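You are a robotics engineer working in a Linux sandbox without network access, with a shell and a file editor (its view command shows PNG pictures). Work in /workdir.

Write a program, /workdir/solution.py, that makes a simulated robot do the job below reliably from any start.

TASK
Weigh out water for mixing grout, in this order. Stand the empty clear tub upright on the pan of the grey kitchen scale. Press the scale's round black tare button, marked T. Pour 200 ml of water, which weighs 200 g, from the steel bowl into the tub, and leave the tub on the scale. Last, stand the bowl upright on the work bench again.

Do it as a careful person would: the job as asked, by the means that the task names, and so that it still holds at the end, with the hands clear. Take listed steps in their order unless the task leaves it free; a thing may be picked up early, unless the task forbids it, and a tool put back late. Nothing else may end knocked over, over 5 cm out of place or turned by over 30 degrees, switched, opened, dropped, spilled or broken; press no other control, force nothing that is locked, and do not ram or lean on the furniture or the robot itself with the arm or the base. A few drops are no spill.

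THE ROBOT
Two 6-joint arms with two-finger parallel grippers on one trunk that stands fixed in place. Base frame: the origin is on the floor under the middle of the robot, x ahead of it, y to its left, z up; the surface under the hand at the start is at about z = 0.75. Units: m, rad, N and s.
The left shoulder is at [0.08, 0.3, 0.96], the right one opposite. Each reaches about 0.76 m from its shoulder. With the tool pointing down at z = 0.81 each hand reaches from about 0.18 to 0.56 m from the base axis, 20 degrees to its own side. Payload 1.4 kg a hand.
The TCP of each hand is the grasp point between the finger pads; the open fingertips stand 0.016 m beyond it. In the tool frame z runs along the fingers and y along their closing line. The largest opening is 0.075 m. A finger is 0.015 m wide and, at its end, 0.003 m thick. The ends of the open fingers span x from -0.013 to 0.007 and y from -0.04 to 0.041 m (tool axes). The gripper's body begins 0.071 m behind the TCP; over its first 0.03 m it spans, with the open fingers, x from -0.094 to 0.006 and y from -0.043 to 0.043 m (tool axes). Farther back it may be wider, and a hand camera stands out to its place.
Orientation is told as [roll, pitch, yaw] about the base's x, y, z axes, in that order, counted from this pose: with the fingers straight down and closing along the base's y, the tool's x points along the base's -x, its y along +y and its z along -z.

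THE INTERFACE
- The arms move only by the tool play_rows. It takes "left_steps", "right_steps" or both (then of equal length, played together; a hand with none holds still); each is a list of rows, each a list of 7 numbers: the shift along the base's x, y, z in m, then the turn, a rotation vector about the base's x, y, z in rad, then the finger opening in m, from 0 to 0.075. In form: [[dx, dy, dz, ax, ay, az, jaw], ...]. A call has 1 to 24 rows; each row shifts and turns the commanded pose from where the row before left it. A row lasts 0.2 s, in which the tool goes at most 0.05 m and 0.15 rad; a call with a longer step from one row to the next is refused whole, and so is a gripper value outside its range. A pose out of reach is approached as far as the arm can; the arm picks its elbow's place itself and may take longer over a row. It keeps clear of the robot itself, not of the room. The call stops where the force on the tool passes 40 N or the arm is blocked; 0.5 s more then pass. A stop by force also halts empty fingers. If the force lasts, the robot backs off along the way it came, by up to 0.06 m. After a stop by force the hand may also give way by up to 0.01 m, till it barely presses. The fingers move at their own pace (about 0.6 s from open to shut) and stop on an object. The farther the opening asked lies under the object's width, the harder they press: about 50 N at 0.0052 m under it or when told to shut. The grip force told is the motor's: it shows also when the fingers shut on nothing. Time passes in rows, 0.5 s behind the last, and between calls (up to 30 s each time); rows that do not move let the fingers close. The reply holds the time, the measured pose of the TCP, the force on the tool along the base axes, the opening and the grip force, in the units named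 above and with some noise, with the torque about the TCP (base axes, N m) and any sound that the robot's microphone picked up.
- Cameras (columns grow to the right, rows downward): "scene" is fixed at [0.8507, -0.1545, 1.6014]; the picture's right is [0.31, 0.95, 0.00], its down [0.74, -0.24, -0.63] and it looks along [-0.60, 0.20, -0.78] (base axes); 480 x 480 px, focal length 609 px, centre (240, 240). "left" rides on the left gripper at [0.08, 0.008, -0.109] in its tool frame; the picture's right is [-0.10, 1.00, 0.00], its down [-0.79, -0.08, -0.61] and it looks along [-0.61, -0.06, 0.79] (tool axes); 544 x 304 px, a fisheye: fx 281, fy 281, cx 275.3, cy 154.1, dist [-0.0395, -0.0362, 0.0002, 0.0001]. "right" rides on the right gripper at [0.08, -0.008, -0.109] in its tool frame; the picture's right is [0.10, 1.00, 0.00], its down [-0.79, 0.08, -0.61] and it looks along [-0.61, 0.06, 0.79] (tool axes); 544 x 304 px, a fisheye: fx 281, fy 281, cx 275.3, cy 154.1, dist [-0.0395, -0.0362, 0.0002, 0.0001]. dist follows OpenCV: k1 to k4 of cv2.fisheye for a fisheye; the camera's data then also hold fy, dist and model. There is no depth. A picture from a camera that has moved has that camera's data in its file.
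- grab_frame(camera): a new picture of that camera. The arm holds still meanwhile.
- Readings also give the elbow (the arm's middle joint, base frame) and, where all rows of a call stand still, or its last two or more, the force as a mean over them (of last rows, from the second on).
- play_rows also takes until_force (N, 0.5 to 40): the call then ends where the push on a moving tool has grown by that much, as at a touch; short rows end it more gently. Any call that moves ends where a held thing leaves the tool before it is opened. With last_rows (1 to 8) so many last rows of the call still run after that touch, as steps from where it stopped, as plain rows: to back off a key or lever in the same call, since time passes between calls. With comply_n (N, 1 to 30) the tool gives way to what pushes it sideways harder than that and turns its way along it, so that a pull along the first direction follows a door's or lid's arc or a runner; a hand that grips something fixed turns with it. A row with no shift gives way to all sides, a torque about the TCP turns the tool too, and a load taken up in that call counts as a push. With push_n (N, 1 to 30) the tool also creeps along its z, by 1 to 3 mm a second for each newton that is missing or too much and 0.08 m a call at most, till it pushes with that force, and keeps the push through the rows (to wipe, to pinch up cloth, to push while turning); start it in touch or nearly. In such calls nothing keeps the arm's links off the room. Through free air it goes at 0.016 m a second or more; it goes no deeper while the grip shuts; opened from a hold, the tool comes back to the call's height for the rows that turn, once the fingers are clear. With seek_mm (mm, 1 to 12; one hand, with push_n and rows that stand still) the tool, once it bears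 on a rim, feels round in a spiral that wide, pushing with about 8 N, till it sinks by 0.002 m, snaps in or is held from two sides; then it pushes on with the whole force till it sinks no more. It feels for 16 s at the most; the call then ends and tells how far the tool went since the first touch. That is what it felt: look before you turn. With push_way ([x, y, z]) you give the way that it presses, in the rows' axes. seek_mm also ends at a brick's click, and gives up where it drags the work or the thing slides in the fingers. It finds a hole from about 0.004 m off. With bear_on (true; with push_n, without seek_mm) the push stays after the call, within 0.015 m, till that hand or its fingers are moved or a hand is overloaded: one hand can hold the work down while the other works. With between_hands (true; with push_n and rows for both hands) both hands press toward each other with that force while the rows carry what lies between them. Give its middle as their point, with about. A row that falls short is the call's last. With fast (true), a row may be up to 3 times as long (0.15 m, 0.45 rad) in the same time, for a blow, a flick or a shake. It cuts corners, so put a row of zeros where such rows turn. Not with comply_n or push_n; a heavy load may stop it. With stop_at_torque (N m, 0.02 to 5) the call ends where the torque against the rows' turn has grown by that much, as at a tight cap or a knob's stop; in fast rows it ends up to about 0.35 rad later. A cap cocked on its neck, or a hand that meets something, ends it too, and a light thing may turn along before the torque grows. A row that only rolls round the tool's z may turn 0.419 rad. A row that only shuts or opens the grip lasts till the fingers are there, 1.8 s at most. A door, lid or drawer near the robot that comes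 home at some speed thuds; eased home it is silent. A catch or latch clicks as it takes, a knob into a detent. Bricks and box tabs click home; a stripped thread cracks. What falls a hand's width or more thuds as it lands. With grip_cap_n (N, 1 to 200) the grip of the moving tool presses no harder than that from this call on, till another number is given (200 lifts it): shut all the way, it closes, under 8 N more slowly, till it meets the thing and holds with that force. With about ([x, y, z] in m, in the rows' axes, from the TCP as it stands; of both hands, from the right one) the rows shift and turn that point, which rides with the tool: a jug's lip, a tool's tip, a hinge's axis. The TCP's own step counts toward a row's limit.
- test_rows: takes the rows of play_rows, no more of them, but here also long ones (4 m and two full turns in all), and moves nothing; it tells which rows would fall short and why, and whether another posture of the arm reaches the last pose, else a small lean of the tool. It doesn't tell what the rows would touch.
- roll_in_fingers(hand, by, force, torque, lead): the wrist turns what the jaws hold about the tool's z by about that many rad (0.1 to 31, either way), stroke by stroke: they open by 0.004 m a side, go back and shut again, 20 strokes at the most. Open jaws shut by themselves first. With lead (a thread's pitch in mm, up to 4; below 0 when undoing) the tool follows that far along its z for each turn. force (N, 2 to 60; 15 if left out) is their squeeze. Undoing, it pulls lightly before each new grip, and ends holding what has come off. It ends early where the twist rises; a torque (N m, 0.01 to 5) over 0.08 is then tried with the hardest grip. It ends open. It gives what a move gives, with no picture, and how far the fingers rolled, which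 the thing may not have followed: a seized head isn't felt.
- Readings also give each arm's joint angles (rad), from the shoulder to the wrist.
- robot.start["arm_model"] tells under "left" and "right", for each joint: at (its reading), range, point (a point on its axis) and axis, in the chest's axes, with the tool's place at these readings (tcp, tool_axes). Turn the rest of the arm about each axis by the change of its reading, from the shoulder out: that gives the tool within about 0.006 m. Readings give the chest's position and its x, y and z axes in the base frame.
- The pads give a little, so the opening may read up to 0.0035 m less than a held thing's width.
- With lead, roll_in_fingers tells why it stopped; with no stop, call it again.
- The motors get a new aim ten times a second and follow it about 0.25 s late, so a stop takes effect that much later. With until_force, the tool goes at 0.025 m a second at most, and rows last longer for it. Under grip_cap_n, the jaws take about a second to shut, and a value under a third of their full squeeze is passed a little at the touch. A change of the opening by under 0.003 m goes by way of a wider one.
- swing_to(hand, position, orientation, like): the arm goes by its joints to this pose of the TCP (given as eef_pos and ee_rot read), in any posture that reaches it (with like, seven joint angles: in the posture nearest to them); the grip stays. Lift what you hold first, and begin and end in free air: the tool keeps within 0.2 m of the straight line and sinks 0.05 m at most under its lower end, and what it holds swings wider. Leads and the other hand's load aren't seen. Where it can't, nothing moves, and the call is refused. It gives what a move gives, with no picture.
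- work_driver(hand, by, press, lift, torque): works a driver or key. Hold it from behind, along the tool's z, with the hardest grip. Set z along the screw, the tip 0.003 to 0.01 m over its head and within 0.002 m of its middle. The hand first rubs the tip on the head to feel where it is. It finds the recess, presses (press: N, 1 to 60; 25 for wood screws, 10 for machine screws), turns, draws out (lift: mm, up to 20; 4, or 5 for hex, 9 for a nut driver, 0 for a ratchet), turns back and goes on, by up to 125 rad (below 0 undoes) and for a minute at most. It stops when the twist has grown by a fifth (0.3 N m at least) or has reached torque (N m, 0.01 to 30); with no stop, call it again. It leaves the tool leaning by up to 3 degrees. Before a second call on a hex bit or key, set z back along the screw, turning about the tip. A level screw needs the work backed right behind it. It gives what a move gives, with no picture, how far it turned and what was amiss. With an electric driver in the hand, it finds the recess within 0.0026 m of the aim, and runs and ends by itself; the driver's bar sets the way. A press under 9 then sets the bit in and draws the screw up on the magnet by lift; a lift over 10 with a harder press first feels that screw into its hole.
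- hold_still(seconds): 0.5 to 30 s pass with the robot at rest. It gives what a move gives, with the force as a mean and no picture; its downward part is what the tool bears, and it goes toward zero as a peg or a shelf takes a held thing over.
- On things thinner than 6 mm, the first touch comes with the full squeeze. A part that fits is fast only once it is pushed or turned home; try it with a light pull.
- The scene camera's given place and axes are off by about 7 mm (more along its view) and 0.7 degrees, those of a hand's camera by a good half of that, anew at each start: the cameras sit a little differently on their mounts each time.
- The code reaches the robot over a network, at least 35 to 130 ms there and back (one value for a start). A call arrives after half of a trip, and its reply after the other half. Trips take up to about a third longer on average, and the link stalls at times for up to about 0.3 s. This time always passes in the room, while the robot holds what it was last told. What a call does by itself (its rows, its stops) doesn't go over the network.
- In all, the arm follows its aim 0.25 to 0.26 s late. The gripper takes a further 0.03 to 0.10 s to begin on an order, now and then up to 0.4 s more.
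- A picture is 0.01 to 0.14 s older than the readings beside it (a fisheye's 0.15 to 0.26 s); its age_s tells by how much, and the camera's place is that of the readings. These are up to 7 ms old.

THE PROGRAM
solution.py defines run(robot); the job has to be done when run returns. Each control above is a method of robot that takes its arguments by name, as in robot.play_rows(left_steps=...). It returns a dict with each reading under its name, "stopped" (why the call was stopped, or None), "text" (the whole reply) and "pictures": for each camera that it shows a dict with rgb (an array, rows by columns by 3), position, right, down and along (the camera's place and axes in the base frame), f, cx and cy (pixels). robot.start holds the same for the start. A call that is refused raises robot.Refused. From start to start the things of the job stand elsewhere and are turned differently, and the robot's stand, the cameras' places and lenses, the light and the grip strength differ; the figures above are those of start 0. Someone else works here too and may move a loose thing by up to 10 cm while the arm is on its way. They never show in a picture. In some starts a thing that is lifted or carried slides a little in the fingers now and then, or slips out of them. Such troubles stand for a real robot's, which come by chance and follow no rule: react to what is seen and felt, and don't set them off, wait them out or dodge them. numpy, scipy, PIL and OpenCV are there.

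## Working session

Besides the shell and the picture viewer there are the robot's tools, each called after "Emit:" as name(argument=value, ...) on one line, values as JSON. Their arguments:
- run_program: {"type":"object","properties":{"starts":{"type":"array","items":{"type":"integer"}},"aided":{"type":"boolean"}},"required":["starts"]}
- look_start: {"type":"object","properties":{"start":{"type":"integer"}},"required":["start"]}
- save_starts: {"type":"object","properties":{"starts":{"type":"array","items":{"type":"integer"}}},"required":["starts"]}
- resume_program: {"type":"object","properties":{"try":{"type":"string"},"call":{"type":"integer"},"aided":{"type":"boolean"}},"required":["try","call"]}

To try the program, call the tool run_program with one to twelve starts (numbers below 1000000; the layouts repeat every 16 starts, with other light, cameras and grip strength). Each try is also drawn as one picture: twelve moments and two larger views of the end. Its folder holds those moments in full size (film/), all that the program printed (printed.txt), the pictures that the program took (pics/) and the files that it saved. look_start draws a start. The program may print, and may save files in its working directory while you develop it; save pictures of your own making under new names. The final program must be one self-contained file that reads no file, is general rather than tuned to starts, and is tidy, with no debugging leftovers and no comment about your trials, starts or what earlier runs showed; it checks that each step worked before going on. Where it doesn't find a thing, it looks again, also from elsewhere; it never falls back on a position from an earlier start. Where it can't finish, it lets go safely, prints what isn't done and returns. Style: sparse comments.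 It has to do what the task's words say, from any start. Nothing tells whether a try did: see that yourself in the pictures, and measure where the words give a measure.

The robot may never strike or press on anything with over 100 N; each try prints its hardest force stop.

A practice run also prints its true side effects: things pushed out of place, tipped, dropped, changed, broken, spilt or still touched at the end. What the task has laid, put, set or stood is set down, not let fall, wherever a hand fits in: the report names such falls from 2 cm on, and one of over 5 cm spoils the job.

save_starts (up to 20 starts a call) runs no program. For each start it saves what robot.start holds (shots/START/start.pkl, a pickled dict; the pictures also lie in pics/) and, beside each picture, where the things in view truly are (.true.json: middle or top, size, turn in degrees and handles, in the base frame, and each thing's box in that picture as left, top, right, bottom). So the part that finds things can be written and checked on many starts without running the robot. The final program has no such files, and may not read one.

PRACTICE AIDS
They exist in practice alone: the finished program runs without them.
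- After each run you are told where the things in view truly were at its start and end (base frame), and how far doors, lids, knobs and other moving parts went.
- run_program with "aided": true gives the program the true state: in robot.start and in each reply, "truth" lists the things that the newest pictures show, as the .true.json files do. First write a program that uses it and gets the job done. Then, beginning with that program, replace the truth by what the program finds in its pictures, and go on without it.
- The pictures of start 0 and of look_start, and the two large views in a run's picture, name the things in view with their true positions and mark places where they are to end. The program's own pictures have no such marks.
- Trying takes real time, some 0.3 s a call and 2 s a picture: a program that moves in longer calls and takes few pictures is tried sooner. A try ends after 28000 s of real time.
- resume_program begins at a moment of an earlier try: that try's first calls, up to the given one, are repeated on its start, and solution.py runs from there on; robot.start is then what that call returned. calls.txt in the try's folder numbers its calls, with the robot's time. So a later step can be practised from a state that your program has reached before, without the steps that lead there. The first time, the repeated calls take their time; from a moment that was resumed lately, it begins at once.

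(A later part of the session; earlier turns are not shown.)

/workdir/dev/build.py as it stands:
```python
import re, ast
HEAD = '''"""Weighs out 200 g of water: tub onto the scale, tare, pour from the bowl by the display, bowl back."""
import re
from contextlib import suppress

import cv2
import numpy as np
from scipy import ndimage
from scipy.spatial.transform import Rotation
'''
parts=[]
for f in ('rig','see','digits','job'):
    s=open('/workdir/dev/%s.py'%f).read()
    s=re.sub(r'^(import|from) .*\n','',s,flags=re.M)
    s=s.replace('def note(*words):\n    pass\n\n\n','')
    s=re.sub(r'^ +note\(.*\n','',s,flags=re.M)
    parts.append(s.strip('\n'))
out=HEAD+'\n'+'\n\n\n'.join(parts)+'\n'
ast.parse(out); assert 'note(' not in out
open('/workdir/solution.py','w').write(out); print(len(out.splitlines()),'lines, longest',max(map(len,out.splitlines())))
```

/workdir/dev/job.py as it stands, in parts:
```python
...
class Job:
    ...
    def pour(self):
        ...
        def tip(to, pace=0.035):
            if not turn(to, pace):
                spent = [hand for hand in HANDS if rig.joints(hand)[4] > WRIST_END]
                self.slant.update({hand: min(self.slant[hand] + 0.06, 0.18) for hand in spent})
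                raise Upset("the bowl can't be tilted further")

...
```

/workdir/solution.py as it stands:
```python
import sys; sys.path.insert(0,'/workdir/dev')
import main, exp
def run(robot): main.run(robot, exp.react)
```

```bash
cd /workdir; sed -i 's/min(self.slant\[hand\] + 0.06, 0.18)/min(self.slant[hand] + 0.09, 0.18)/' dev/job.py; grep -n "0.09, 0.18" dev/job.py; python dev/build.py; cp solution.py dev/old/solution_v4.py; cat dev/rig.py
```

```text
17:READING_POSES = (shift(-0.1, 0.17, 0.13) @ DOWN, shift(-0.09, 0.18, 0.22) @ DOWN,
461:                self.slant.update({hand: min(self.slant[hand] + 0.09, 0.18) for hand in spent})
1030 lines, longest 120
import re
from contextlib import suppress
import cv2
import numpy as np
from scipy.spatial.transform import Rotation

HANDS = ("left", "right")
DOWN = np.diag([-1.0, 1.0, -1.0, 1.0])


def shift(x=0.0, y=0.0, z=0.0):
    pose = np.eye(4)
    pose[:3, 3] = x, y, z
    return pose


def spin(x=0.0, y=0.0, z=0.0):
    pose = np.eye(4)
    pose[:3, :3] = Rotation.from_rotvec([x, y, z]).as_matrix()
    return pose


def place(pose, points):
    return np.asarray(points, float) @ pose[:3, :3].T + pose[:3, 3]


def step(a, b):
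    """Shift and rotation vector, in base axes, that lead from pose a to pose b."""
    turn = Rotation.from_matrix(b[:3, :3] @ a[:3, :3].T).as_rotvec()
    return np.r_[b[:3, 3] - a[:3, 3], turn]


def stepped(pose, by):
    moved = spin(*by[3:]) @ pose
    moved[:3, 3] = pose[:3, 3] + by[:3]
    return moved


def divide(here, poses, speed, rate):
    """The way through the poses in even steps, none longer than speed or turning more than rate."""
    way = []
    for pose in poses:
        by = step(here, pose)
        count = max(1, int(np.ceil(max(np.linalg.norm(by[:3]) / speed, np.linalg.norm(by[3:]) / rate))))
        way += [stepped(here, by * (k + 1) / count) for k in range(count)]
        here = pose
    return way


class Rig:
    """Moves the arms to absolute poses and keeps track of what they were told."""

    def __init__(self, robot):
        self.robot = robot
        self.state = robot.start
        self.aim = {hand: self.pose(hand) for hand in HANDS}
        self.jaw = {hand: 0.075 for hand in HANDS}
        self.sag = {hand: np.zeros(6) for hand in HANDS}
        self.astray = set()

    def pose(self, hand):
        pose = shift(*self.state[hand + "_eef_pos"])
        pose[:3, :3] = Rotation.from_euler("xyz", self.state[hand + "_ee_rot"]).as_matrix()
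        return pose @ DOWN

    def gap(self, hand):
        return self.state[hand + "_finger_gap"]

    def joints(self, hand):
        return self.state[hand + "_joint angles"]

    def picture(self, camera):
        return self.robot.grab_frame(camera=camera)["pictures"][camera]

    def wait(self, seconds):
        self.state = self.robot.hold_still(seconds=seconds)

    def grip(self, opening, *hands):
        self.jaw.update(dict.fromkeys(hands, opening))
        self.state = self.robot.play_rows(**{hand + "_steps": [[0.0] * 6 + [opening]] for hand in hands})
        if self.state["stopped"]:
            self.aim.update({hand: self.pose(hand) for hand in hands})
            self.astray.update(hands)

    def way(self, hand, poses, speed, rate):
        return [self.aim[hand], *divide(self.aim[hand], [stepped(pose, self.sag[hand]) for pose in poses], speed, rate)]

    def steps(self, ways):
        return {hand + "_steps": [[*map(float, step(a, b)), self.jaw[hand]] for a, b in zip(way, way[1:])]
                for hand, way in ways.items()}

    def reaches(self, **goals):
        ways = {hand: self.way(hand, poses, 9.0, 9.0) for hand, poses in goals.items()}
        return "would fall short" not in self.robot.test_rows(**self.steps(ways))["text"]

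    def move(self, left=(), right=(), speed=0.03, rate=0.1, rest=0):
        """Goes through the poses; False if a touch or the arm's reach cut it short."""
        ways = {hand: self.way(hand, poses, speed, rate) for hand, poses in zip(HANDS, (left, right)) if len(poses)}
        count = max(map(len, ways.values())) + rest
        ways = {hand: way + way[-1:] * (count - len(way)) for hand, way in ways.items()}
        for first in range(0, count - 1, 24):
            part = {hand: way[first:first + 25] for hand, way in ways.items()}
            self.state = self.robot.play_rows(**self.steps(part))
            short = [int(row) for row in re.findall(r"hand out of reach\D*(\d+)", self.state["text"])]
            for hand, way in part.items():
                self.aim[hand] = self.pose(hand) if self.state["stopped"] else way[min(short, default=-1)]
            if self.state["stopped"] or short:
                self.astray.update(part)
                return False
        return True

    def realign(self):
        """A move cut short leaves the robot's own aim in doubt; in free air it is given anew as a whole pose."""
        while self.astray:
            hand = self.astray.pop()
            here, state = self.pose(hand), self.state
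            with suppress(self.robot.Refused):
                self.state = self.robot.swing_to(hand=hand, position=state[hand + "_eef_pos"],
                                                 orientation=state[hand + "_ee_rot"], like=self.joints(hand))
                self.aim[hand] = here

    def trim(self, hand, pose, **pace):
        """Makes up for how far the soft joints leave the tool from the pose."""
        self.sag[hand] = self.sag[hand] + step(self.pose(hand), pose)
        return self.move(**{hand: [pose]}, **pace)


class Load:
    """A thing held in one hand or both, which move as one with it."""

    def __init__(self, rig, pose, hands):
        self.rig, self.aim, self.sag, self.ease = rig, pose, np.zeros(6), np.zeros(6)
        self.told = {hand: np.linalg.inv(pose) @ rig.aim[hand] for hand in hands}
        self.felt = {hand: np.linalg.inv(rig.pose(hand)) @ pose for hand in hands}

    def firm(self):
        """Fingers that have only the very lip shut further than those on the wall."""
        return len(self.felt) == len(self.told) and min(map(self.rig.gap, self.told)) > 0.0095

    def pose(self):
        steps = [step(self.aim, self.rig.pose(hand) @ felt) for hand, felt in self.felt.items()]
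        return stepped(self.aim, np.mean(steps or [np.zeros(6)], axis=0))

    def move(self, *poses, speed=0.012, rate=0.03, rest=0):
        """False if it was cut short. A hand that has lost the thing goes along above it from then on."""
        if not self.felt:
            return False
        way = divide(self.aim, [stepped(pose, self.sag) for pose in poses], speed, rate)
        ways = {hand: [pose @ stepped(told, self.ease) for pose in way] for hand, told in self.told.items()}
        arrived = self.rig.move(**ways, rest=rest)
        lost = [hand for hand in self.felt if self.rig.gap(hand) < 0.004]
        for hand in lost:
            del self.felt[hand]
            self.rig.jaw[hand] = 0.03
            self.told[hand] = shift(z=0.04) @ self.told[hand]
            self.sag[2] += 0.03
        self.aim = way[-1] if arrived else stepped(self.pose(), self.sag)
        return arrived and not lost

    def bring(self, pose, speed=0.012):
        """Moves the thing there and makes up for how far it is left behind, and one hand below the other."""
        if not self.move(pose, speed=speed, rest=1):
            return False
        self.sag += step(self.pose(), pose)
        low = {hand: (pose @ np.linalg.inv(felt) - self.rig.pose(hand))[2, 3] for hand, felt in self.felt.items()}
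        for hand in low:
            sag = self.rig.sag[hand]
            sag[2] = np.clip(sag[2] + low[hand] - np.mean([*low.values()]), -0.012, 0.012)
        return self.move(pose, speed=0.008, rate=0.02)

    def relax(self):
        self.sag = np.zeros(6)
        self.rig.sag.update({hand: np.zeros(6) for hand in self.told})
```

Emit:
run_program(starts=[6000,6001,6002,6003,6004,6005,6006,6007,6008,6009,6010,6011])

```text
start 6000: the program ran to its end; ended at 183 s after 155 calls; force stops 0; side effects: none; picture: runs/058_start6000/film.png
truly, at the start (base frame, m): reject tub middle [0.35, 0.26, 0.808], turned 41.0 degrees; kitchen scale pan top [0.438, -0.07, 0.768], turned -90.0 degrees; kitchen scale tare button middle [0.334, -0.125, 0.769], slid to -0.0 (shut 0.0, open 0.002); water bowl middle [0.333, -0.281, 0.795], turned 82.0 degrees; work bench top [0.598, 0.137, 0.75], turned -90.0 degrees; sponge middle [0.565, -0.425, 0.766]; mosaic sample board middle [0.595, -0.255, 0.756], turned -90.0 degrees; kitchen scale middle [0.42, -0.07, 0.759], turned -90.0 degrees; red cover mould middle [0.668, 0.235, 0.754], turned -90.0 degrees; marble tile middle [0.637, 0.489, 0.756], turned 97.0 degrees; marble chip middle [0.725, -0.285, 0.752], turned -20.0 degrees; marble tile middle [0.631, 0.54, 0.756], turned 7.0 degrees; marble tile middle [0.688, 0.495, 0.756], turned 97.0 degrees; marble tile middle [0.625, 0.591, 0.756], turned -83.0 degrees; marble tile middle [0.681, 0.546, 0.756], turned 97.0 degrees; marble tile middle [0.739, 0.501, 0.756], turned 7.0 degrees
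truly, at the end (base frame, m): reject tub middle [0.436, -0.071, 0.826], turned 90.0 degrees; kitchen scale pan top [0.438, -0.07, 0.768], turned -90.0 degrees; kitchen scale tare button middle [0.334, -0.125, 0.769], slid to -0.0 (shut 0.0, open 0.002); water bowl middle [0.38, -0.304, 0.795], turned 79.0 degrees; work bench top [0.598, 0.137, 0.75], turned -90.0 degrees; kitchen scale middle [0.42, -0.07, 0.759], turned -90.0 degrees; sponge middle [0.565, -0.425, 0.766]; mosaic sample board middle [0.595, -0.255, 0.756], turned -90.0 degrees; red cover mould middle [0.668, 0.235, 0.754], turned -90.0 degrees
truly, parts that move: kitchen scale tare button slides from 0 (shut) to 2 (open) mm: -0 at the start, -0 to 1.9 on the way, -0 at the end
The scale shows 200 g.

start 6001: the program ran to its end; ended at 242 s after 201 calls; force stops 0; side effects: none; picture: runs/058_start6001/film.png
truly, at the start (base frame, m): reject tub middle [0.35, 0.229, 0.808], turned -119.0 degrees; kitchen scale pan top [0.438, -0.02, 0.768], turned -90.0 degrees; kitchen scale tare button middle [0.334, -0.075, 0.769], slid to -0.0 (shut 0.0, open 0.002); water bowl middle [0.354, -0.302, 0.795], turned -131.0 degrees; work bench top [0.598, 0.187, 0.75], turned -90.0 degrees; sponge middle [0.565, -0.375, 0.766]; mosaic sample board middle [0.595, -0.205, 0.756], turned -90.0 degrees; marble chip middle [0.515, -0.1, 0.752], turned 120.0 degrees; red cover mould middle [0.668, 0.285, 0.754], turned -90.0 degrees; kitchen scale middle [0.42, -0.02, 0.759], turned -90.0 degrees; marble chip middle [0.725, -0.235, 0.752], turned -20.0 degrees; marble tile middle [0.637, 0.539, 0.756], turned 97.0 degrees; marble tile middle [0.631, 0.59, 0.756], turned 7.0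 degrees; marble tile middle [0.688, 0.545, 0.756], turned 97.0 degrees; marble tile middle [0.625, 0.641, 0.756], turned -83.0 degrees; marble tile middle [0.681, 0.596, 0.756], turned 97.0 degrees
truly, at the end (base frame, m): reject tub middle [0.433, -0.017, 0.826], turned -91.0 degrees; kitchen scale pan top [0.438, -0.02, 0.768], turned -90.0 degrees; kitchen scale tare button middle [0.334, -0.075, 0.769], slid to -0.0 (shut 0.0, open 0.002); water bowl middle [0.383, -0.256, 0.795], turned -137.0 degrees; work bench top [0.598, 0.187, 0.75], turned -90.0 degrees; kitchen scale middle [0.42, -0.02, 0.759], turned -90.0 degrees; sponge middle [0.565, -0.375, 0.766]; mosaic sample board middle [0.595, -0.205, 0.756], turned -90.0 degrees; red cover mould middle [0.668, 0.285, 0.754], turned -90.0 degrees
truly, parts that move: kitchen scale tare button slides from 0 (shut) to 2 (open) mm: -0 at the start, -0 to 1.1 on the way, -0 at the end
The scale shows 198 g.

start 6002: the program ran to its end; ended at 176 s after 151 calls; force stops 0; side effects: none; picture: runs/058_start6002/film.png
truly, at the start (base frame, m): reject tub middle [0.357, 0.289, 0.808], turned -127.0 degrees; kitchen scale pan top [0.438, -0.02, 0.768], turned -90.0 degrees; kitchen scale tare button middle [0.334, -0.075, 0.769], slid to -0.0 (shut 0.0, open 0.002); water bowl middle [0.385, -0.295, 0.795], turned 9.0 degrees; work bench top [0.598, 0.187, 0.75], turned -90.0 degrees; sponge middle [0.565, -0.375, 0.766]; mosaic sample board middle [0.595, -0.205, 0.756], turned -90.0 degrees; marble chip middle [0.515, -0.1, 0.752], turned 120.0 degrees; red cover mould middle [0.668, 0.285, 0.754], turned -90.0 degrees; kitchen scale middle [0.42, -0.02, 0.759],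 turned -90.0 degrees; marble tile middle [0.637, 0.539, 0.756], turned 97.0 degrees; marble tile middle [0.631, 0.59, 0.756], turned 7.0 degrees; marble tile middle [0.688, 0.545, 0.756], turned 97.0 degrees; marble tile middle [0.625, 0.641, 0.756], turned -83.0 degrees; marble tile middle [0.681, 0.596, 0.756], turned 97.0 degrees; marble tile middle [0.739, 0.551, 0.756], turned 7.0 degrees
truly, at the end (base frame, m): reject tub middle [0.435, -0.02, 0.826], turned -90.0 degrees; kitchen scale pan top [0.438, -0.02, 0.768], turned -90.0 degrees; kitchen scale tare button middle [0.334, -0.075, 0.769], slid to -0.0 (shut 0.0, open 0.002); water bowl middle [0.376, -0.268, 0.795], turned -1.0 degrees; work bench top [0.598, 0.187, 0.75], turned -90.0 degrees; kitchen scale middle [0.42, -0.02, 0.759], turned -90.0 degrees; sponge middle [0.565, -0.375, 0.766]; mosaic sample board middle [0.595, -0.205, 0.756], turned -90.0 degrees; red cover mould middle [0.668, 0.285, 0.754], turned -90.0 degrees
truly, parts that move: kitchen scale tare button slides from 0 (shut) to 2 (open) mm: -0 at the start, -0 to 1.3 on the way, -0 at the end
The scale shows 201 g.

start 6003: the program ran to its end; ended at 177 s after 153 calls; force stops 0; side effects: none; picture: runs/058_start6003/film.png
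truly, at the start (base frame, m): reject tub middle [0.337, 0.205, 0.808], turned 121.0 degrees; kitchen scale pan top [0.438, -0.02, 0.768], turned -90.0 degrees; kitchen scale tare button middle [0.334, -0.075, 0.769], slid to -0.0 (shut 0.0, open 0.002); water bowl middle [0.357, -0.229, 0.795], turned 171.0 degrees; work bench top [0.598, 0.187, 0.75], turned -90.0 degrees; sponge middle [0.565, -0.375, 0.766]; mosaic sample board middle [0.595, -0.205, 0.756], turned -90.0 degrees; marble chip middle [0.515, -0.1, 0.752], turned 120.0 degrees; red cover mould middle [0.668, 0.285, 0.754], turned -90.0 degrees; kitchen scale middle [0.42, -0.02, 0.759], turned -90.0 degrees; marble tile middle [0.637, 0.539, 0.756], turned 97.0 degrees; marble tile middle [0.631, 0.59, 0.756], turned 7.0 degrees; marble tile middle [0.688, 0.545, 0.756], turned 97.0 degrees; marble tile middle [0.625, 0.641, 0.756], turned -83.0 degrees; marble tile middle [0.681, 0.596, 0.756], turned 97.0 degrees; marble tile middle [0.739, 0.551, 0.756], turned 7.0 degrees
truly, at the end (base frame, m): reject tub middle [0.434, -0.014, 0.826], turned 89.0 degrees; kitchen scale pan top [0.438, -0.02, 0.768], turned -90.0 degrees; kitchen scale tare button middle [0.334, -0.075, 0.769], slid to -0.0 (shut 0.0, open 0.002); water bowl middle [0.376, -0.255, 0.795], turned 170.0 degrees; work bench top [0.598, 0.187, 0.75], turned -90.0 degrees; kitchen scale middle [0.42, -0.02, 0.759], turned -90.0 degrees; sponge middle [0.565, -0.375, 0.766]; mosaic sample board middle [0.595, -0.205, 0.756], turned -90.0 degrees; red cover mould middle [0.668, 0.285, 0.754], turned -90.0 degrees
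truly, parts that move: kitchen scale tare button slides from 0 (shut) to 2 (open) mm: -0 at the start, -0 to 2 on the way, -0 at the end
The scale shows 198 g.

start 6004: the program ran to its end; ended at 198 s after 156 calls; force stops 0; side effects: none; picture: runs/058_start6004/film.png
truly, at the start (base frame, m): reject tub middle [0.455, 0.301, 0.808], turned 71.0 degrees; kitchen scale pan top [0.538, -0.02, 0.768], turned -90.0 degrees; kitchen scale tare button middle [0.434, -0.075, 0.769], slid to -0.0 (shut 0.0, open 0.002); water bowl middle [0.423, -0.332, 0.795], turned 175.0 degrees; work bench top [0.698, 0.187, 0.75], turned -90.0 degrees; sponge middle [0.665, -0.375, 0.766]; kitchen scale middle [0.52, -0.02, 0.759], turned -90.0 degrees; mosaic sample board middle [0.695, -0.205, 0.756], turned -90.0 degrees; red cover mould middle [0.768, 0.285, 0.754], turned -90.0 degrees; marble tile middle [0.737, 0.539, 0.756], turned 97.0 degrees
truly, at the end (base frame, m): reject tub middle [0.539, -0.02, 0.826], turned 0.0 degrees; kitchen scale pan top [0.538, -0.02, 0.768], turned -90.0 degrees; kitchen scale tare button middle [0.434, -0.075, 0.769], slid to -0.0 (shut 0.0, open 0.002); water bowl middle [0.402, -0.272, 0.795], turned 171.0 degrees; work bench top [0.698, 0.187, 0.75], turned -90.0 degrees; kitchen scale middle [0.52, -0.02, 0.759], turned -90.0 degrees; sponge middle [0.665, -0.375, 0.766]; mosaic sample board middle [0.695, -0.205, 0.756], turned -90.0 degrees; red cover mould middle [0.768, 0.285, 0.754], turned -90.0 degrees
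truly, parts that move: kitchen scale tare button slides from 0 (shut) to 2 (open) mm: -0 at the start, -0 to 1.8 on the way, -0 at the end
The scale shows 199 g.

start 6005: the program ran to its end; ended at 179 s after 153 calls; force stops 0; side effects: none; picture: runs/058_start6005/film.png
truly, at the start (base frame, m): reject tub middle [0.388, 0.177, 0.808], turned 55.0 degrees; kitchen scale pan top [0.488, -0.07, 0.768], turned -90.0 degrees; kitchen scale tare button middle [0.384, -0.125, 0.769], slid to -0.0 (shut 0.0, open 0.002); water bowl middle [0.441, -0.415, 0.795], turned -93.0 degrees; work bench top [0.648, 0.137, 0.75], turned -90.0 degrees; kitchen scale middle [0.47, -0.07, 0.759], turned -90.0 degrees; sponge middle [0.615, -0.425, 0.766]; mosaic sample board middle [0.645, -0.255, 0.756], turned -90.0 degrees; red cover mould middle [0.718, 0.235, 0.754], turned -90.0 degrees; marble tile middle [0.687, 0.489, 0.756], turned 97.0 degrees; marble tile middle [0.681, 0.54, 0.756], turned 7.0 degrees; marble chip middle [0.775, -0.285, 0.752], turned -20.0 degrees; marble tile middle [0.738, 0.495, 0.756], turned 97.0 degrees; marble tile middle [0.675, 0.591, 0.756], turned -83.0 degrees; marble tile middle [0.731, 0.546, 0.756], turned 97.0 degrees
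truly, at the end (base frame, m): reject tub middle [0.491, -0.07, 0.826], turned 90.0 degrees; kitchen scale pan top [0.488, -0.07, 0.768], turned -90.0 degrees; kitchen scale tare button middle [0.384, -0.125, 0.769], slid to -0.0 (shut 0.0, open 0.002); water bowl middle [0.393, -0.313, 0.795], turned -104.0 degrees; work bench top [0.648, 0.137, 0.75], turned -90.0 degrees; kitchen scale middle [0.47, -0.07, 0.759], turned -90.0 degrees; sponge middle [0.615, -0.425, 0.766]; mosaic sample board middle [0.645, -0.255, 0.756], turned -90.0 degrees; red cover mould middle [0.718, 0.235, 0.754], turned -90.0 degrees
truly, parts that move: kitchen scale tare button slides from 0 (shut) to 2 (open) mm: -0 at the start, -0 to 1.1 on the way, -0 at the end
The scale shows 199 g.

start 6006: the program ran to its end; ended at 152 s after 127 calls; force stops 0; side effects: none; picture: runs/058_start6006/film.png
truly, at the start (base frame, m): reject tub middle [0.399, 0.267, 0.808], turned -134.0 degrees; kitchen scale pan top [0.488, -0.07, 0.768], turned -90.0 degrees; kitchen scale tare button middle [0.384, -0.125, 0.769], slid to -0.0 (shut 0.0, open 0.002); water bowl middle [0.369, -0.323, 0.795], turned -88.0 degrees; work bench top [0.648, 0.137, 0.75], turned -90.0 degrees; kitchen scale middle [0.47, -0.07, 0.759], turned -90.0 degrees; sponge middle [0.615, -0.425, 0.766]; mosaic sample board middle [0.645, -0.255, 0.756], turned -90.0 degrees; red cover mould middle [0.718, 0.235, 0.754], turned -90.0 degrees; marble tile middle [0.687, 0.489, 0.756], turned 97.0 degrees; marble tile middle [0.681, 0.54, 0.756], turned 7.0 degrees; marble tile middle [0.738, 0.495, 0.756], turned 97.0 degrees; marble tile middle [0.675, 0.591, 0.756], turned -83.0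 degrees; marble tile middle [0.731, 0.546, 0.756], turned 97.0 degrees
truly, at the end (base frame, m): reject tub middle [0.488, -0.07, 0.826], turned -90.0 degrees; kitchen scale pan top [0.488, -0.07, 0.768], turned -90.0 degrees; kitchen scale tare button middle [0.384, -0.125, 0.769], slid to -0.0 (shut 0.0, open 0.002); water bowl middle [0.376, -0.332, 0.795], turned -93.0 degrees; work bench top [0.648, 0.137, 0.75], turned -90.0 degrees; kitchen scale middle [0.47, -0.07, 0.759], turned -90.0 degrees; sponge middle [0.615, -0.425, 0.766]; mosaic sample board middle [0.645, -0.255, 0.756], turned -90.0 degrees; red cover mould middle [0.718, 0.235, 0.754], turned -90.0 degrees
truly, parts that move: kitchen scale tare button slides from 0 (shut) to 2 (open) mm: -0 at the start, -0 to 1.6 on the way, -0 at the end
The scale shows 197 g.

start 6007: the program ran to its end; ended at 181 s after 153 calls; force stops 0; side effects: none; picture: runs/058_start6007/film.png
truly, at the start (base frame, m): reject tub middle [0.396, 0.247, 0.808], turned 101.0 degrees; kitchen scale pan top [0.488, -0.07, 0.768], turned -90.0 degrees; kitchen scale tare button middle [0.384, -0.125, 0.769], slid to -0.0 (shut 0.0, open 0.002); water bowl middle [0.391, -0.335, 0.795], turned 73.0 degrees; work bench top [0.648, 0.137, 0.75], turned -90.0 degrees; kitchen scale middle [0.47, -0.07, 0.759], turned -90.0 degrees; sponge middle [0.615, -0.425, 0.766]; mosaic sample board middle [0.645, -0.255, 0.756], turned -90.0 degrees; red cover mould middle [0.718, 0.235, 0.754], turned -90.0 degrees; marble tile middle [0.687, 0.489, 0.756], turned 97.0 degrees; marble tile middle [0.681, 0.54, 0.756], turned 7.0 degrees; marble chip middle [0.775, -0.285, 0.752], turned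 -20.0 degrees; marble tile middle [0.738, 0.495, 0.756], turned 97.0 degrees; marble tile middle [0.675, 0.591, 0.756], turned -83.0 degrees; marble tile middle [0.731, 0.546, 0.756], turned 97.0 degrees
truly, at the end (base frame, m): reject tub middle [0.483, -0.068, 0.826], turned 90.0 degrees; kitchen scale pan top [0.488, -0.07, 0.768], turned -90.0 degrees; kitchen scale tare button middle [0.384, -0.125, 0.769], slid to -0.0 (shut 0.0, open 0.002); water bowl middle [0.384, -0.317, 0.795], turned 67.0 degrees; work bench top [0.648, 0.137, 0.75], turned -90.0 degrees; kitchen scale middle [0.47, -0.07, 0.759], turned -90.0 degrees; red cover mould middle [0.718, 0.235, 0.754], turned -90.0 degrees; sponge middle [0.615, -0.425, 0.766]; mosaic sample board middle [0.645, -0.255, 0.756], turned -90.0 degrees
truly, parts that move: kitchen scale tare button slides from 0 (shut) to 2 (open) mm: -0 at the start, -0 to 1.8 on the way, -0 at the end
The scale shows 203 g.

start 6008: the program ran to its end; ended at 166 s after 140 calls; force stops 0; side effects: none; picture: runs/058_start6008/film.png
truly, at the start (base frame, m): reject tub middle [0.309, 0.18, 0.808], turned 90.0 degrees; kitchen scale pan top [0.438, -0.02, 0.768], turned -90.0 degrees; kitchen scale tare button middle [0.334, -0.075, 0.769], slid to -0.0 (shut 0.0, open 0.002); water bowl middle [0.367, -0.269, 0.795], turned -28.0 degrees; work bench top [0.598, 0.187, 0.75], turned -90.0 degrees; sponge middle [0.565, -0.375, 0.766]; mosaic sample board middle [0.595, -0.205, 0.756], turned -90.0 degrees; marble chip middle [0.515, -0.1, 0.752], turned 120.0 degrees; red cover mould middle [0.668, 0.285, 0.754], turned -90.0 degrees; kitchen scale middle [0.42, -0.02, 0.759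], turned -90.0 degrees; marble chip middle [0.725, -0.235, 0.752], turned -20.0 degrees; marble tile middle [0.637, 0.539, 0.756], turned 97.0 degrees; marble tile middle [0.631, 0.59, 0.756], turned 7.0 degrees; marble tile middle [0.688, 0.545, 0.756], turned 97.0 degrees; marble tile middle [0.625, 0.641, 0.756], turned -83.0 degrees; marble tile middle [0.681, 0.596, 0.756], turned 97.0 degrees
truly, at the end (base frame, m): reject tub middle [0.44, -0.02, 0.826], turned 90.0 degrees; kitchen scale pan top [0.438, -0.02, 0.768], turned -90.0 degrees; kitchen scale tare button middle [0.334, -0.075, 0.769], slid to -0.0 (shut 0.0, open 0.002); water bowl middle [0.388, -0.278, 0.795], turned -32.0 degrees; work bench top [0.598, 0.187, 0.75], turned -90.0 degrees; kitchen scale middle [0.42, -0.02, 0.759], turned -90.0 degrees; sponge middle [0.565, -0.375, 0.766]; mosaic sample board middle [0.595, -0.205, 0.756], turned -90.0 degrees; red cover mould middle [0.668, 0.285, 0.754], turned -90.0 degrees
truly, parts that move: kitchen scale tare button slides from 0 (shut) to 2 (open) mm: -0 at the start, -0 to 1.6 on the way, -0 at the end
The scale shows 202 g.

start 6009: the program ran to its end; ended at 185 s after 145 calls; force stops 0; side effects: none; picture: runs/058_start6009/film.png
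truly, at the start (base frame, m): reject tub middle [0.332, 0.146, 0.808], turned 161.0 degrees; kitchen scale pan top [0.438, -0.07, 0.768], turned -90.0 degrees; kitchen scale tare button middle [0.334, -0.125, 0.769], slid to -0.0 (shut 0.0, open 0.002); water bowl middle [0.364, -0.355, 0.795], turned -26.0 degrees; work bench top [0.598, 0.137, 0.75], turned -90.0 degrees; mosaic sample board middle [0.595, -0.255, 0.756], turned -90.0 degrees; sponge middle [0.565, -0.425, 0.766]; kitchen scale middle [0.42, -0.07, 0.759], turned -90.0 degrees; red cover mould middle [0.668, 0.235, 0.754], turned -90.0 degrees; marble tile middle [0.637, 0.489, 0.756], turned 97.0 degrees; marble tile middle [0.631, 0.54, 0.756], turned 7.0 degrees; marble tile middle [0.688, 0.495, 0.756], turned 97.0 degrees; marble tile middle [0.625, 0.591, 0.756], turned -83.0 degrees; marble tile middle [0.681, 0.546, 0.756], turned 97.0 degrees; marble chip middle [0.74, -0.105, 0.752], turned -90.0 degrees; marble tile middle [0.739, 0.501, 0.756], turned 7.0 degrees
truly, at the end (base frame, m): reject tub middle [0.435, -0.068, 0.826], turned -179.0 degrees; kitchen scale pan top [0.438, -0.07, 0.768], turned -90.0 degrees; kitchen scale tare button middle [0.334, -0.125, 0.769], slid to -0.0 (shut 0.0, open 0.002); water bowl middle [0.386, -0.314, 0.795], turned -41.0 degrees; work bench top [0.598, 0.137, 0.75], turned -90.0 degrees; kitchen scale middle [0.42, -0.07, 0.759], turned -90.0 degrees; sponge middle [0.565, -0.425, 0.766]; mosaic sample board middle [0.595, -0.255, 0.756], turned -90.0 degrees; red cover mould middle [0.668, 0.235, 0.754], turned -90.0 degrees
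truly, parts that move: kitchen scale tare button slides from 0 (shut) to 2 (open) mm: -0 at the start, -0 to 1.6 on the way, -0 at the end
The scale shows 198 g.

start 6010: the program ran to its end; ended at 187 s after 151 calls; force stops 0; side effects: none; picture: runs/058_start6010/film.png
truly, at the start (base frame, m): reject tub middle [0.407, 0.198, 0.808], turned -170.0 degrees; kitchen scale pan top [0.488, -0.02, 0.768], turned -90.0 degrees; kitchen scale tare button middle [0.384, -0.075, 0.769], slid to -0.0 (shut 0.0, open 0.002); water bowl middle [0.405, -0.262, 0.795], turned -106.0 degrees; work bench top [0.648, 0.187, 0.75], turned -90.0 degrees; sponge middle [0.615, -0.375, 0.766]; mosaic sample board middle [0.645, -0.205, 0.756], turned -90.0 degrees; kitchen scale middle [0.47, -0.02, 0.759], turned -90.0 degrees; red cover mould middle [0.718, 0.285, 0.754], turned -90.0 degrees; marble tile middle [0.687, 0.539, 0.756], turned 97.0 degrees; marble chip middle [0.775, -0.235, 0.752], turned -20.0 degrees; marble tile middle [0.681, 0.59, 0.756], turned 7.0 degrees; marble tile middle [0.738, 0.545, 0.756], turned 97.0 degrees
truly, at the end (base frame, m): reject tub middle [0.488, -0.021, 0.826], turned 179.0 degrees; kitchen scale pan top [0.488, -0.02, 0.768], turned -90.0 degrees; kitchen scale tare button middle [0.384, -0.075, 0.769], slid to -0.0 (shut 0.0, open 0.002); water bowl middle [0.396, -0.285, 0.795], turned -130.0 degrees; work bench top [0.648, 0.187, 0.75], turned -90.0 degrees; kitchen scale middle [0.47, -0.02, 0.759], turned -90.0 degrees; sponge middle [0.615, -0.375, 0.766]; mosaic sample board middle [0.645, -0.205, 0.756], turned -90.0 degrees; red cover mould middle [0.718, 0.285, 0.754], turned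 -90.0 degrees
truly, parts that move: kitchen scale tare button slides from 0 (shut) to 2 (open) mm: -0 at the start, -0 to 1.1 on the way, -0 at the end
The scale shows 199 g.

start 6011: the program ran to its end; ended at 184 s after 149 calls; force stops 0; side effects: none; picture: runs/058_start6011/film.png
truly, at the start (base frame, m): reject tub middle [0.363, 0.233, 0.808], turned 49.0 degrees; kitchen scale pan top [0.438, -0.02, 0.768], turned -90.0 degrees; kitchen scale tare button middle [0.334, -0.075, 0.769], slid to -0.0 (shut 0.0, open 0.002); water bowl middle [0.379, -0.296, 0.795], turned 173.0 degrees; work bench top [0.598, 0.187, 0.75], turned -90.0 degrees; sponge middle [0.565, -0.375, 0.766]; mosaic sample board middle [0.595, -0.205, 0.756], turned -90.0 degrees; marble chip middle [0.515, -0.1, 0.752], turned 120.0 degrees; red cover mould middle [0.668, 0.285, 0.754], turned -90.0 degrees; kitchen scale middle [0.42, -0.02, 0.759], turned -90.0 degrees; marble tile middle [0.637, 0.539, 0.756], turned 97.0 degrees; marble tile middle [0.631, 0.59, 0.756], turned 7.0 degrees; marble tile middle [0.688, 0.545, 0.756], turned 97.0 degrees; marble tile middle [0.625, 0.641, 0.756], turned -83.0 degrees; marble tile middle [0.681, 0.596, 0.756], turned 97.0 degrees; marble chip middle [0.74, -0.055, 0.752], turned -90.0 degrees
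truly, at the end (base frame, m): reject tub middle [0.434, -0.019, 0.826], turned 90.0 degrees; kitchen scale pan top [0.438, -0.02, 0.768], turned -90.0 degrees; kitchen scale tare button middle [0.334, -0.075, 0.769], slid to -0.0 (shut 0.0, open 0.002); water bowl middle [0.396, -0.267, 0.795], turned 166.0 degrees; work bench top [0.598, 0.187, 0.75], turned -90.0 degrees; kitchen scale middle [0.42, -0.02, 0.759], turned -90.0 degrees; sponge middle [0.565, -0.375, 0.766]; mosaic sample board middle [0.595, -0.205, 0.756], turned -90.0 degrees; red cover mould middle [0.668, 0.285, 0.754], turned -90.0 degrees
truly, parts that move: kitchen scale tare button slides from 0 (shut) to 2 (open) mm: -0 at the start, -0 to 2 on the way, -0 at the end
The scale shows 199 g.
```

```bash
cd /workdir; python dev/sheet.py /tmp/x058.png 058; grep -c swing_to runs/058*/calls.txt; cat dev/sheet.py; cat dev/slip2.py
```

```text
runs/058_start6000/calls.txt:0
runs/058_start6001/calls.txt:2
runs/058_start6002/calls.txt:0
runs/058_start6003/calls.txt:0
runs/058_start6004/calls.txt:0
runs/058_start6005/calls.txt:0
runs/058_start6006/calls.txt:0
runs/058_start6007/calls.txt:0
runs/058_start6008/calls.txt:0
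runs/058_start6009/calls.txt:0
runs/058_start6010/calls.txt:0
runs/058_start6011/calls.txt:0
import sys, glob, json, os, re
import numpy as np, cv2
from PIL import Image
sys.path.insert(0,'/workdir')
import solution as S
def load(p):
    d=json.load(open(p[:-4]+'.json')); d={k:(np.array(v) if isinstance(v,list) else v) for k,v in d.items()}
    d['rgb']=np.array(Image.open(p).convert('RGB')); return d
rows=[]
for run in sys.argv[2:]:
  for d in sorted(glob.glob('/workdir/runs/%s*'%run)):
    pics=sorted(glob.glob(d+'/pics/*.png'))
    trip=[(pics[i],pics[i+1],pics[i+2]) for i in range(len(pics)-2) if pics[i].endswith('scene.png') and pics[i+1].endswith('left.png') and pics[i+2].endswith('right.png') and int(os.path.basename(pics[i+2])[:3])-int(os.path.basename(pics[i])[:3])==2]
    pick=[trip[1],trip[2],trip[-1]]
    cells=[]
    for t in pick:
        best=None
        for p in t[1:]:
            pic=load(p); tool=np.eye(4); tool[:3,3]=pic['position']
            v=S.View(pic,tool)
            sc,pose=v.search(S.SCALE,S.grid((0.45,-0.045),0.09,0.09,np.arange(-0.3,0.31,0.1)),S.on_bench)[0]
            a,b=np.meshgrid(np.arange(-100,100)*0.0004,np.arange(-40,40)*0.0004)
            im=np.clip(v.sample(v.rgb,pose@S.DISPLAY,np.dstack([-b,-a,0*b])),0,255).astype(np.uint8)
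            cells.append(im)
        cells.append(np.zeros((80,8,3),np.uint8))
    lab=np.zeros((80,110,3),np.uint8); cv2.putText(lab,d.split('start')[-1],(2,48),0,0.7,(255,255,255),2)
    rows.append(np.hstack([lab]+cells))
Image.fromarray(np.vstack(rows)).save(sys.argv[1])
from data import *
from see import *
def show(n,a=0,b=10**6):
    L=tr.load(n)
    for i,x in enumerate(L):
        if not a<=i<=b or x['call'] not in('play_rows','hold_still'): continue
        r=x['r']; t=x['truth'].get('water bowl'); c=np.array(t['centre']) if t else np.zeros(3)
        rows=x['kw'].get('right_steps') or x['kw'].get('left_steps')
        print(i,r['t'],x['tag'][-20:],len(rows) if rows else 0,*['%s %s %.1f/%d F%s'%(h[0].upper(),np.round((np.array(r[h+'_eef_pos'])-c)*1000).astype(int),1000*r[h+'_finger_gap'],r[h+'_gripper_force'],np.round(r[h+'_contact_force']).astype(int)) for h in HANDS],c,t and t['tilt'],*[l[:60] for l in tr.extra(r)])
if __name__=='__main__': show(sys.argv[1],*map(int,sys.argv[2:]))
```

View /tmp/x058.png

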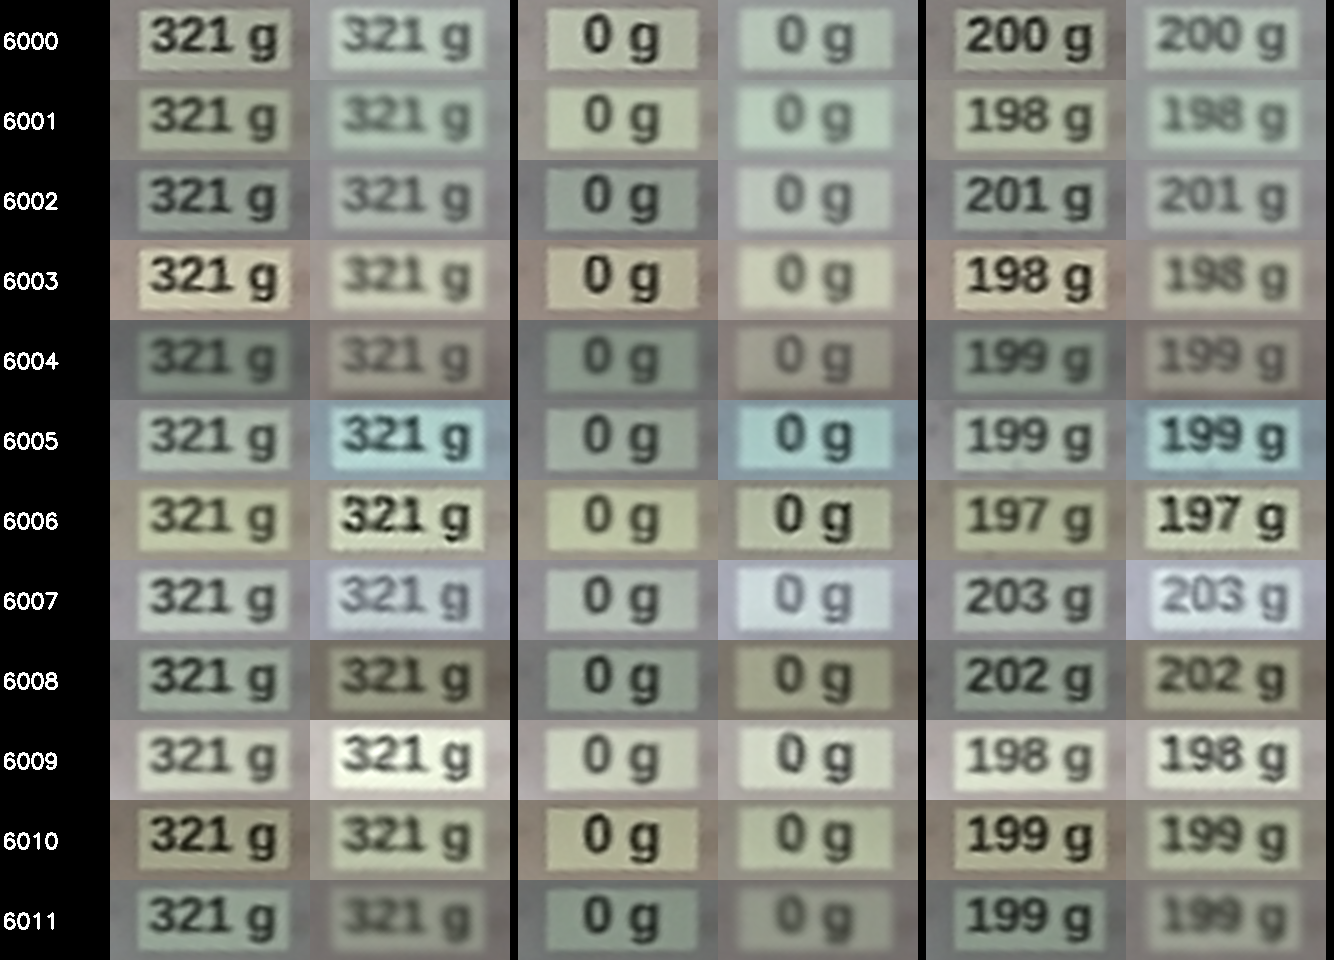

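```bash
cd /workdir; cut -c1-200 runs/058_start6001/calls.txt | sed -n 55,205p; ls runs/058_start6001/ runs/058_start6001/film
```

```text
55 73.3 s play_rows
56 74.4 s play_rows
57 76.2 s play_rows
58 77.5 s play_rows
59 80.7 s play_rows
60 81.6 s play_rows
61 83.8 s play_rows
62 85.7 s play_rows
63 85.8 s grab_frame
64 85.8 s grab_frame
65 85.9 s grab_frame
66 87.0 s test_rows
67 91.4 s play_rows
68 92.5 s play_rows
69 92.6 s grab_frame
70 92.9 s grab_frame
71 95.0 s play_rows
72 97.4 s play_rows
73 98.7 s play_rows
74 99.7 s play_rows
75 101.8 s play_rows
76 103.2 s play_rows
77 105.1 s play_rows
78 108.6 s play_rows
79 111.3 s play_rows
80 112.4 s play_rows
81 113.2 s play_rows
82 117.3 s play_rows
83 118.3 s play_rows
84 120.5 s play_rows
85 121.3 s swing_to
86 122.0 s swing_to
87 124.6 s play_rows
88 127.3 s play_rows
89 127.4 s grab_frame
90 127.4 s grab_frame
91 127.5 s grab_frame
92 130.7 s play_rows
93 130.8 s grab_frame
94 130.8 s grab_frame
95 130.9 s grab_frame
96 131.9 s test_rows
97 133.9 s play_rows
98 135.0 s play_rows
99 135.1 s grab_frame
100 136.8 s play_rows
101 139.1 s play_rows
102 140.1 s play_rows
103 141.0 s play_rows
104 142.6 s play_rows
105 143.7 s play_rows
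106 145.1 s play_rows
107 146.4 s play_rows
108 149.6 s play_rows
109 150.5 s play_rows
110 152.7 s play_rows
111 154.6 s play_rows
112 154.7 s grab_frame
113 154.7 s grab_frame
114 154.8 s grab_frame
115 156.2 s test_rows
116 160.6 s play_rows
117 161.7 s play_rows
118 161.8 s grab_frame
119 162.1 s grab_frame
120 164.4 s play_rows
121 166.7 s play_rows
122 167.9 s play_rows
123 168.8 s play_rows
124 171.0 s play_rows
125 172.3 s play_rows
126 175.7 s play_rows
127 176.7 s play_rows
128 176.8 s grab_frame
129 181.7 s play_rows
130 182.6 s play_rows
131 186.2 s play_rows
132 187.1 s play_rows
133 188.0 s play_rows
134 188.1 s grab_frame
135 188.2 s grab_frame
136 189.0 s play_rows
137 189.1 s grab_frame
138 189.9 s play_rows
139 190.0 s grab_frame
140 190.8 s play_rows
141 190.8 s grab_frame
142 191.6 s play_rows
143 191.7 s grab_frame
144 192.5 s play_rows
145 192.5 s grab_frame
146 193.3 s play_rows
147 193.4 s grab_frame
148 194.2 s play_rows
149 194.2 s grab_frame
150 195.0 s play_rows
151 195.1 s grab_frame
152 195.9 s play_rows
153 195.9 s grab_frame
154 196.7 s play_rows
155 196.8 s grab_frame
156 197.6 s play_rows
157 197.6 s grab_frame
158 198.4 s play_rows
159 198.4 s grab_frame
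160 199.2 s play_rows
161 199.3 s grab_frame
162 200.1 s play_rows
163 200.1 s grab_frame
164 200.9 s play_rows
165 201.0 s grab_frame
166 201.8 s play_rows
167 201.8 s grab_frame
168 202.6 s play_rows
169 202.7 s grab_frame
170 203.5 s play_rows
171 203.5 s grab_frame
172 204.3 s play_rows
173 204.4 s grab_frame
174 205.2 s play_rows
175 205.2 s grab_frame
176 206.2 s play_rows
177 208.8 s hold_still
178 208.8 s grab_frame
179 209.8 s play_rows
180 209.9 s grab_frame
181 210.7 s play_rows
182 210.7 s grab_frame
183 211.7 s play_rows
184 214.3 s hold_still
185 214.3 s grab_frame
186 215.9 s play_rows
187 218.1 s play_rows
188 219.0 s play_rows
189 220.0 s play_rows
190 224.9 s play_rows
191 225.9 s play_rows
192 229.4 s play_rows
193 230.4 s play_rows
194 233.3 s play_rows
195 234.4 s play_rows
196 236.5 s play_rows
197 239.2 s play_rows
198 242.0 s play_rows
199 242.0 s grab_frame
200 242.1 s grab_frame
201 242.1 s grab_frame
runs/058_start6001/:
calls.txt
film
film.png
pics
printed.txt
solution.py

runs/058_start6001/film:
00_0s.png
01_15s.png
02_28s.png
03_48s.png
04_68s.png
05_86s.png
06_103s.png
07_125s.png
08_150s.png
09_177s.png
10_209s.png
11_242s.png
```

View /workdir/runs/058_start6001/film.png

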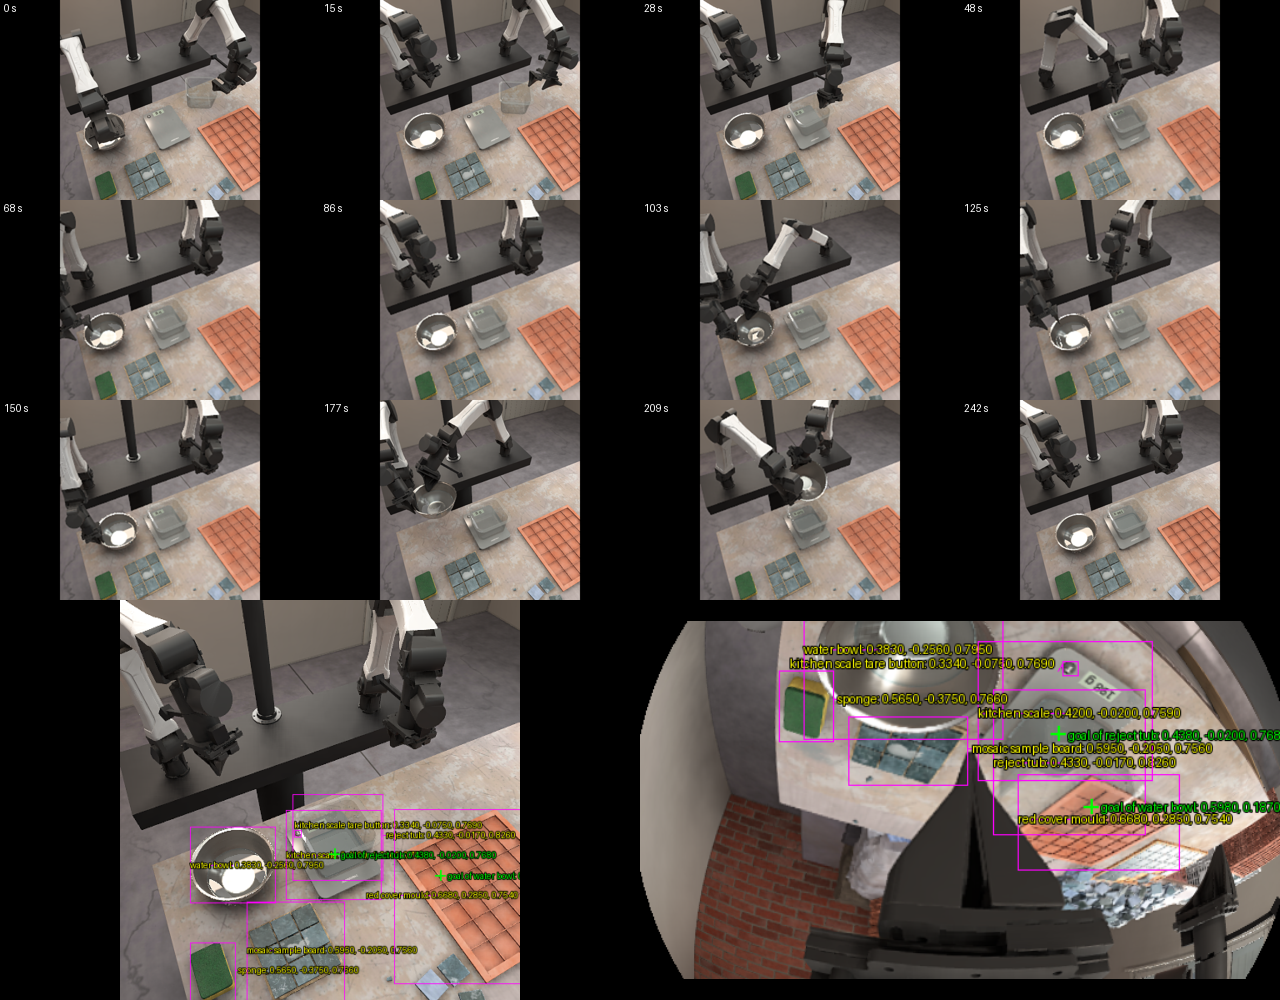

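```bash
cd /workdir; grep -n "def show" -A14 dev/exp.py; cat dev/stub.py; python dev/stub.py show; cat solution.py
```

```text
120:def show(robot):
121-    r=robot.start; print(r['text'][:900])
122-    robot.grab_frame(camera='scene'); print(robot.truth['water bowl'])
123-def grip(robot):
124-    rig=Rig(robot)
125-    def tell(tag):
126-        for c in ('scene','left','right'): rig.picture(c)
127-        b=robot.truth['water bowl']; c=np.array(b['centre'])
128-        print(tag,b['centre'],b['tilt'],*[(h[0],np.round((rig.pose(h)[:3,3]-c)*1000).tolist(),rig.state[h+'_ee_rot'],rig.gap(h),rig.state[h+'_gripper_force'],rig.state[h+'_contact_force']) for h in HANDS])
129-    tell('open'); rig.grip(0.024,*HANDS); tell('half'); rig.grip(0.0,*HANDS); tell('shut'); rig.wait(1.0); tell('later')
130-def jam(robot):
131-    job=Job(robot); rig=job.rig
132-    rig.grip(0.024,*HANDS); rig.grip(0.0,*HANDS); print([rig.gap(h) for h in HANDS],job.gripped(HANDS),job.deeper)
133-    rig.grip(0.07,*HANDS); job.rise()
134-    views=job.look('scene','left','right'); job.tub=job.find(TUB,views,job.scale@PAN); job.tared=True
import sys
body=', exp.'+sys.argv[1] if len(sys.argv)>1 else ''
open('/workdir/solution.py','w').write("import sys; sys.path.insert(0,'/workdir/dev')\nimport main, exp\ndef run(robot): main.run(robot%s)\n"%body)
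import sys; sys.path.insert(0,'/workdir/dev')
import main, exp
def run(robot): main.run(robot, exp.show)
```

Emit:
resume_program(try="058_start6001", call=77, aided=true)

```text
start 6001: the program ran to its end; ended at 105 s after 1 calls; force stops 0; side effects: water bowl is still touched; picture: runs/059_start6001/film.png
truly, at the start (base frame, m): reject tub middle [0.35, 0.229, 0.808], turned -119.0 degrees; kitchen scale pan top [0.438, -0.02, 0.768], turned -90.0 degrees; kitchen scale tare button middle [0.334, -0.075, 0.769], slid to -0.0 (shut 0.0, open 0.002); water bowl middle [0.354, -0.302, 0.795], turned -131.0 degrees; work bench top [0.598, 0.187, 0.75], turned -90.0 degrees; sponge middle [0.565, -0.375, 0.766]; mosaic sample board middle [0.595, -0.205, 0.756], turned -90.0 degrees; marble chip middle [0.515, -0.1, 0.752], turned 120.0 degrees; red cover mould middle [0.668, 0.285, 0.754], turned -90.0 degrees; kitchen scale middle [0.42, -0.02, 0.759], turned -90.0 degrees; marble chip middle [0.725, -0.235, 0.752], turned -20.0 degrees; marble tile middle [0.637, 0.539, 0.756], turned 97.0 degrees; marble tile middle [0.631, 0.59, 0.756], turned 7.0 degrees; marble tile middle [0.688, 0.545, 0.756], turned 97.0 degrees; marble tile middle [0.625, 0.641, 0.756], turned -83.0 degrees; marble tile middle [0.681, 0.596, 0.756], turned 97.0 degrees
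truly, at the end (base frame, m): reject tub middle [0.433, -0.017, 0.826], turned -91.0 degrees; kitchen scale pan top [0.438, -0.02, 0.768], turned -90.0 degrees; kitchen scale tare button middle [0.334, -0.075, 0.769], slid to -0.0 (shut 0.0, open 0.002); water bowl middle [0.331, -0.207, 0.8], turned -136.0 degrees; work bench top [0.598, 0.187, 0.75], turned -90.0 degrees; sponge middle [0.565, -0.375, 0.766]; kitchen scale middle [0.42, -0.02, 0.759], turned -90.0 degrees; mosaic sample board middle [0.595, -0.205, 0.756], turned -90.0 degrees; marble chip middle [0.725, -0.235, 0.752], turned -20.0 degrees
truly, parts that move: kitchen scale tare button slides from 0 (shut) to 2 (open) mm: -0 at the start, -0 to 1.1 on the way, -0 at the end
t: 105.1
left_eef_pos: [0.2564, -0.2127, 0.8313]
left_ee_rot: [0.164, -0.599, -1.841]
left_contact_force: [-0.4, -0.7, -0.5]
left_moment: [0.01, 0.19, 0.03]
left_finger_gap: 0.0155
left_gripper_force: 59.6
left_joint angles: [1.182, 0.81, 0.0, 1.361, 0.387, 1.358, -0.545]
left_elbow: [0.1399, 0.1043, 1.1438]
right_eef_pos: [0.3708, -0.3258, 0.9059]
right_ee_rot: [0.37, -0.691, -0.222]
right_contact_force: [0.0, -0.3, 0.7]
right_moment: [0.0, 0.07, -0.03]
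right_finger_gap: 0.0
right_gripper_force: 45.3
right_joint angles: [-0.291, -0.188, 0.0, 2.44, 0.222, 1.159, -0.058]
right_elbow: [0.0318, -0.291, 1.2195]
left joints allow a turn about the tool's z of: [1.396, -2.618]
right joints allow a turn about the tool's z of: [2.269, -2.094]
chest position: [-0.0001, 0.0001, 0.9599]
chest axes: [[1.0, 0.0, 0.0], [0.0, 1.0, 0.0], [0.0, 0.0, 1.0]]
stopped in row 7 (right hand): the held thing left
{'name': 'water bowl', 'centre': [0.331, -0.207, 0.8], 'size': [0.19, 0.187, 0.09], 'yaw': -136.0, 'tilt': 11, 'foot_top_z': [0.738, 0.863]}
```

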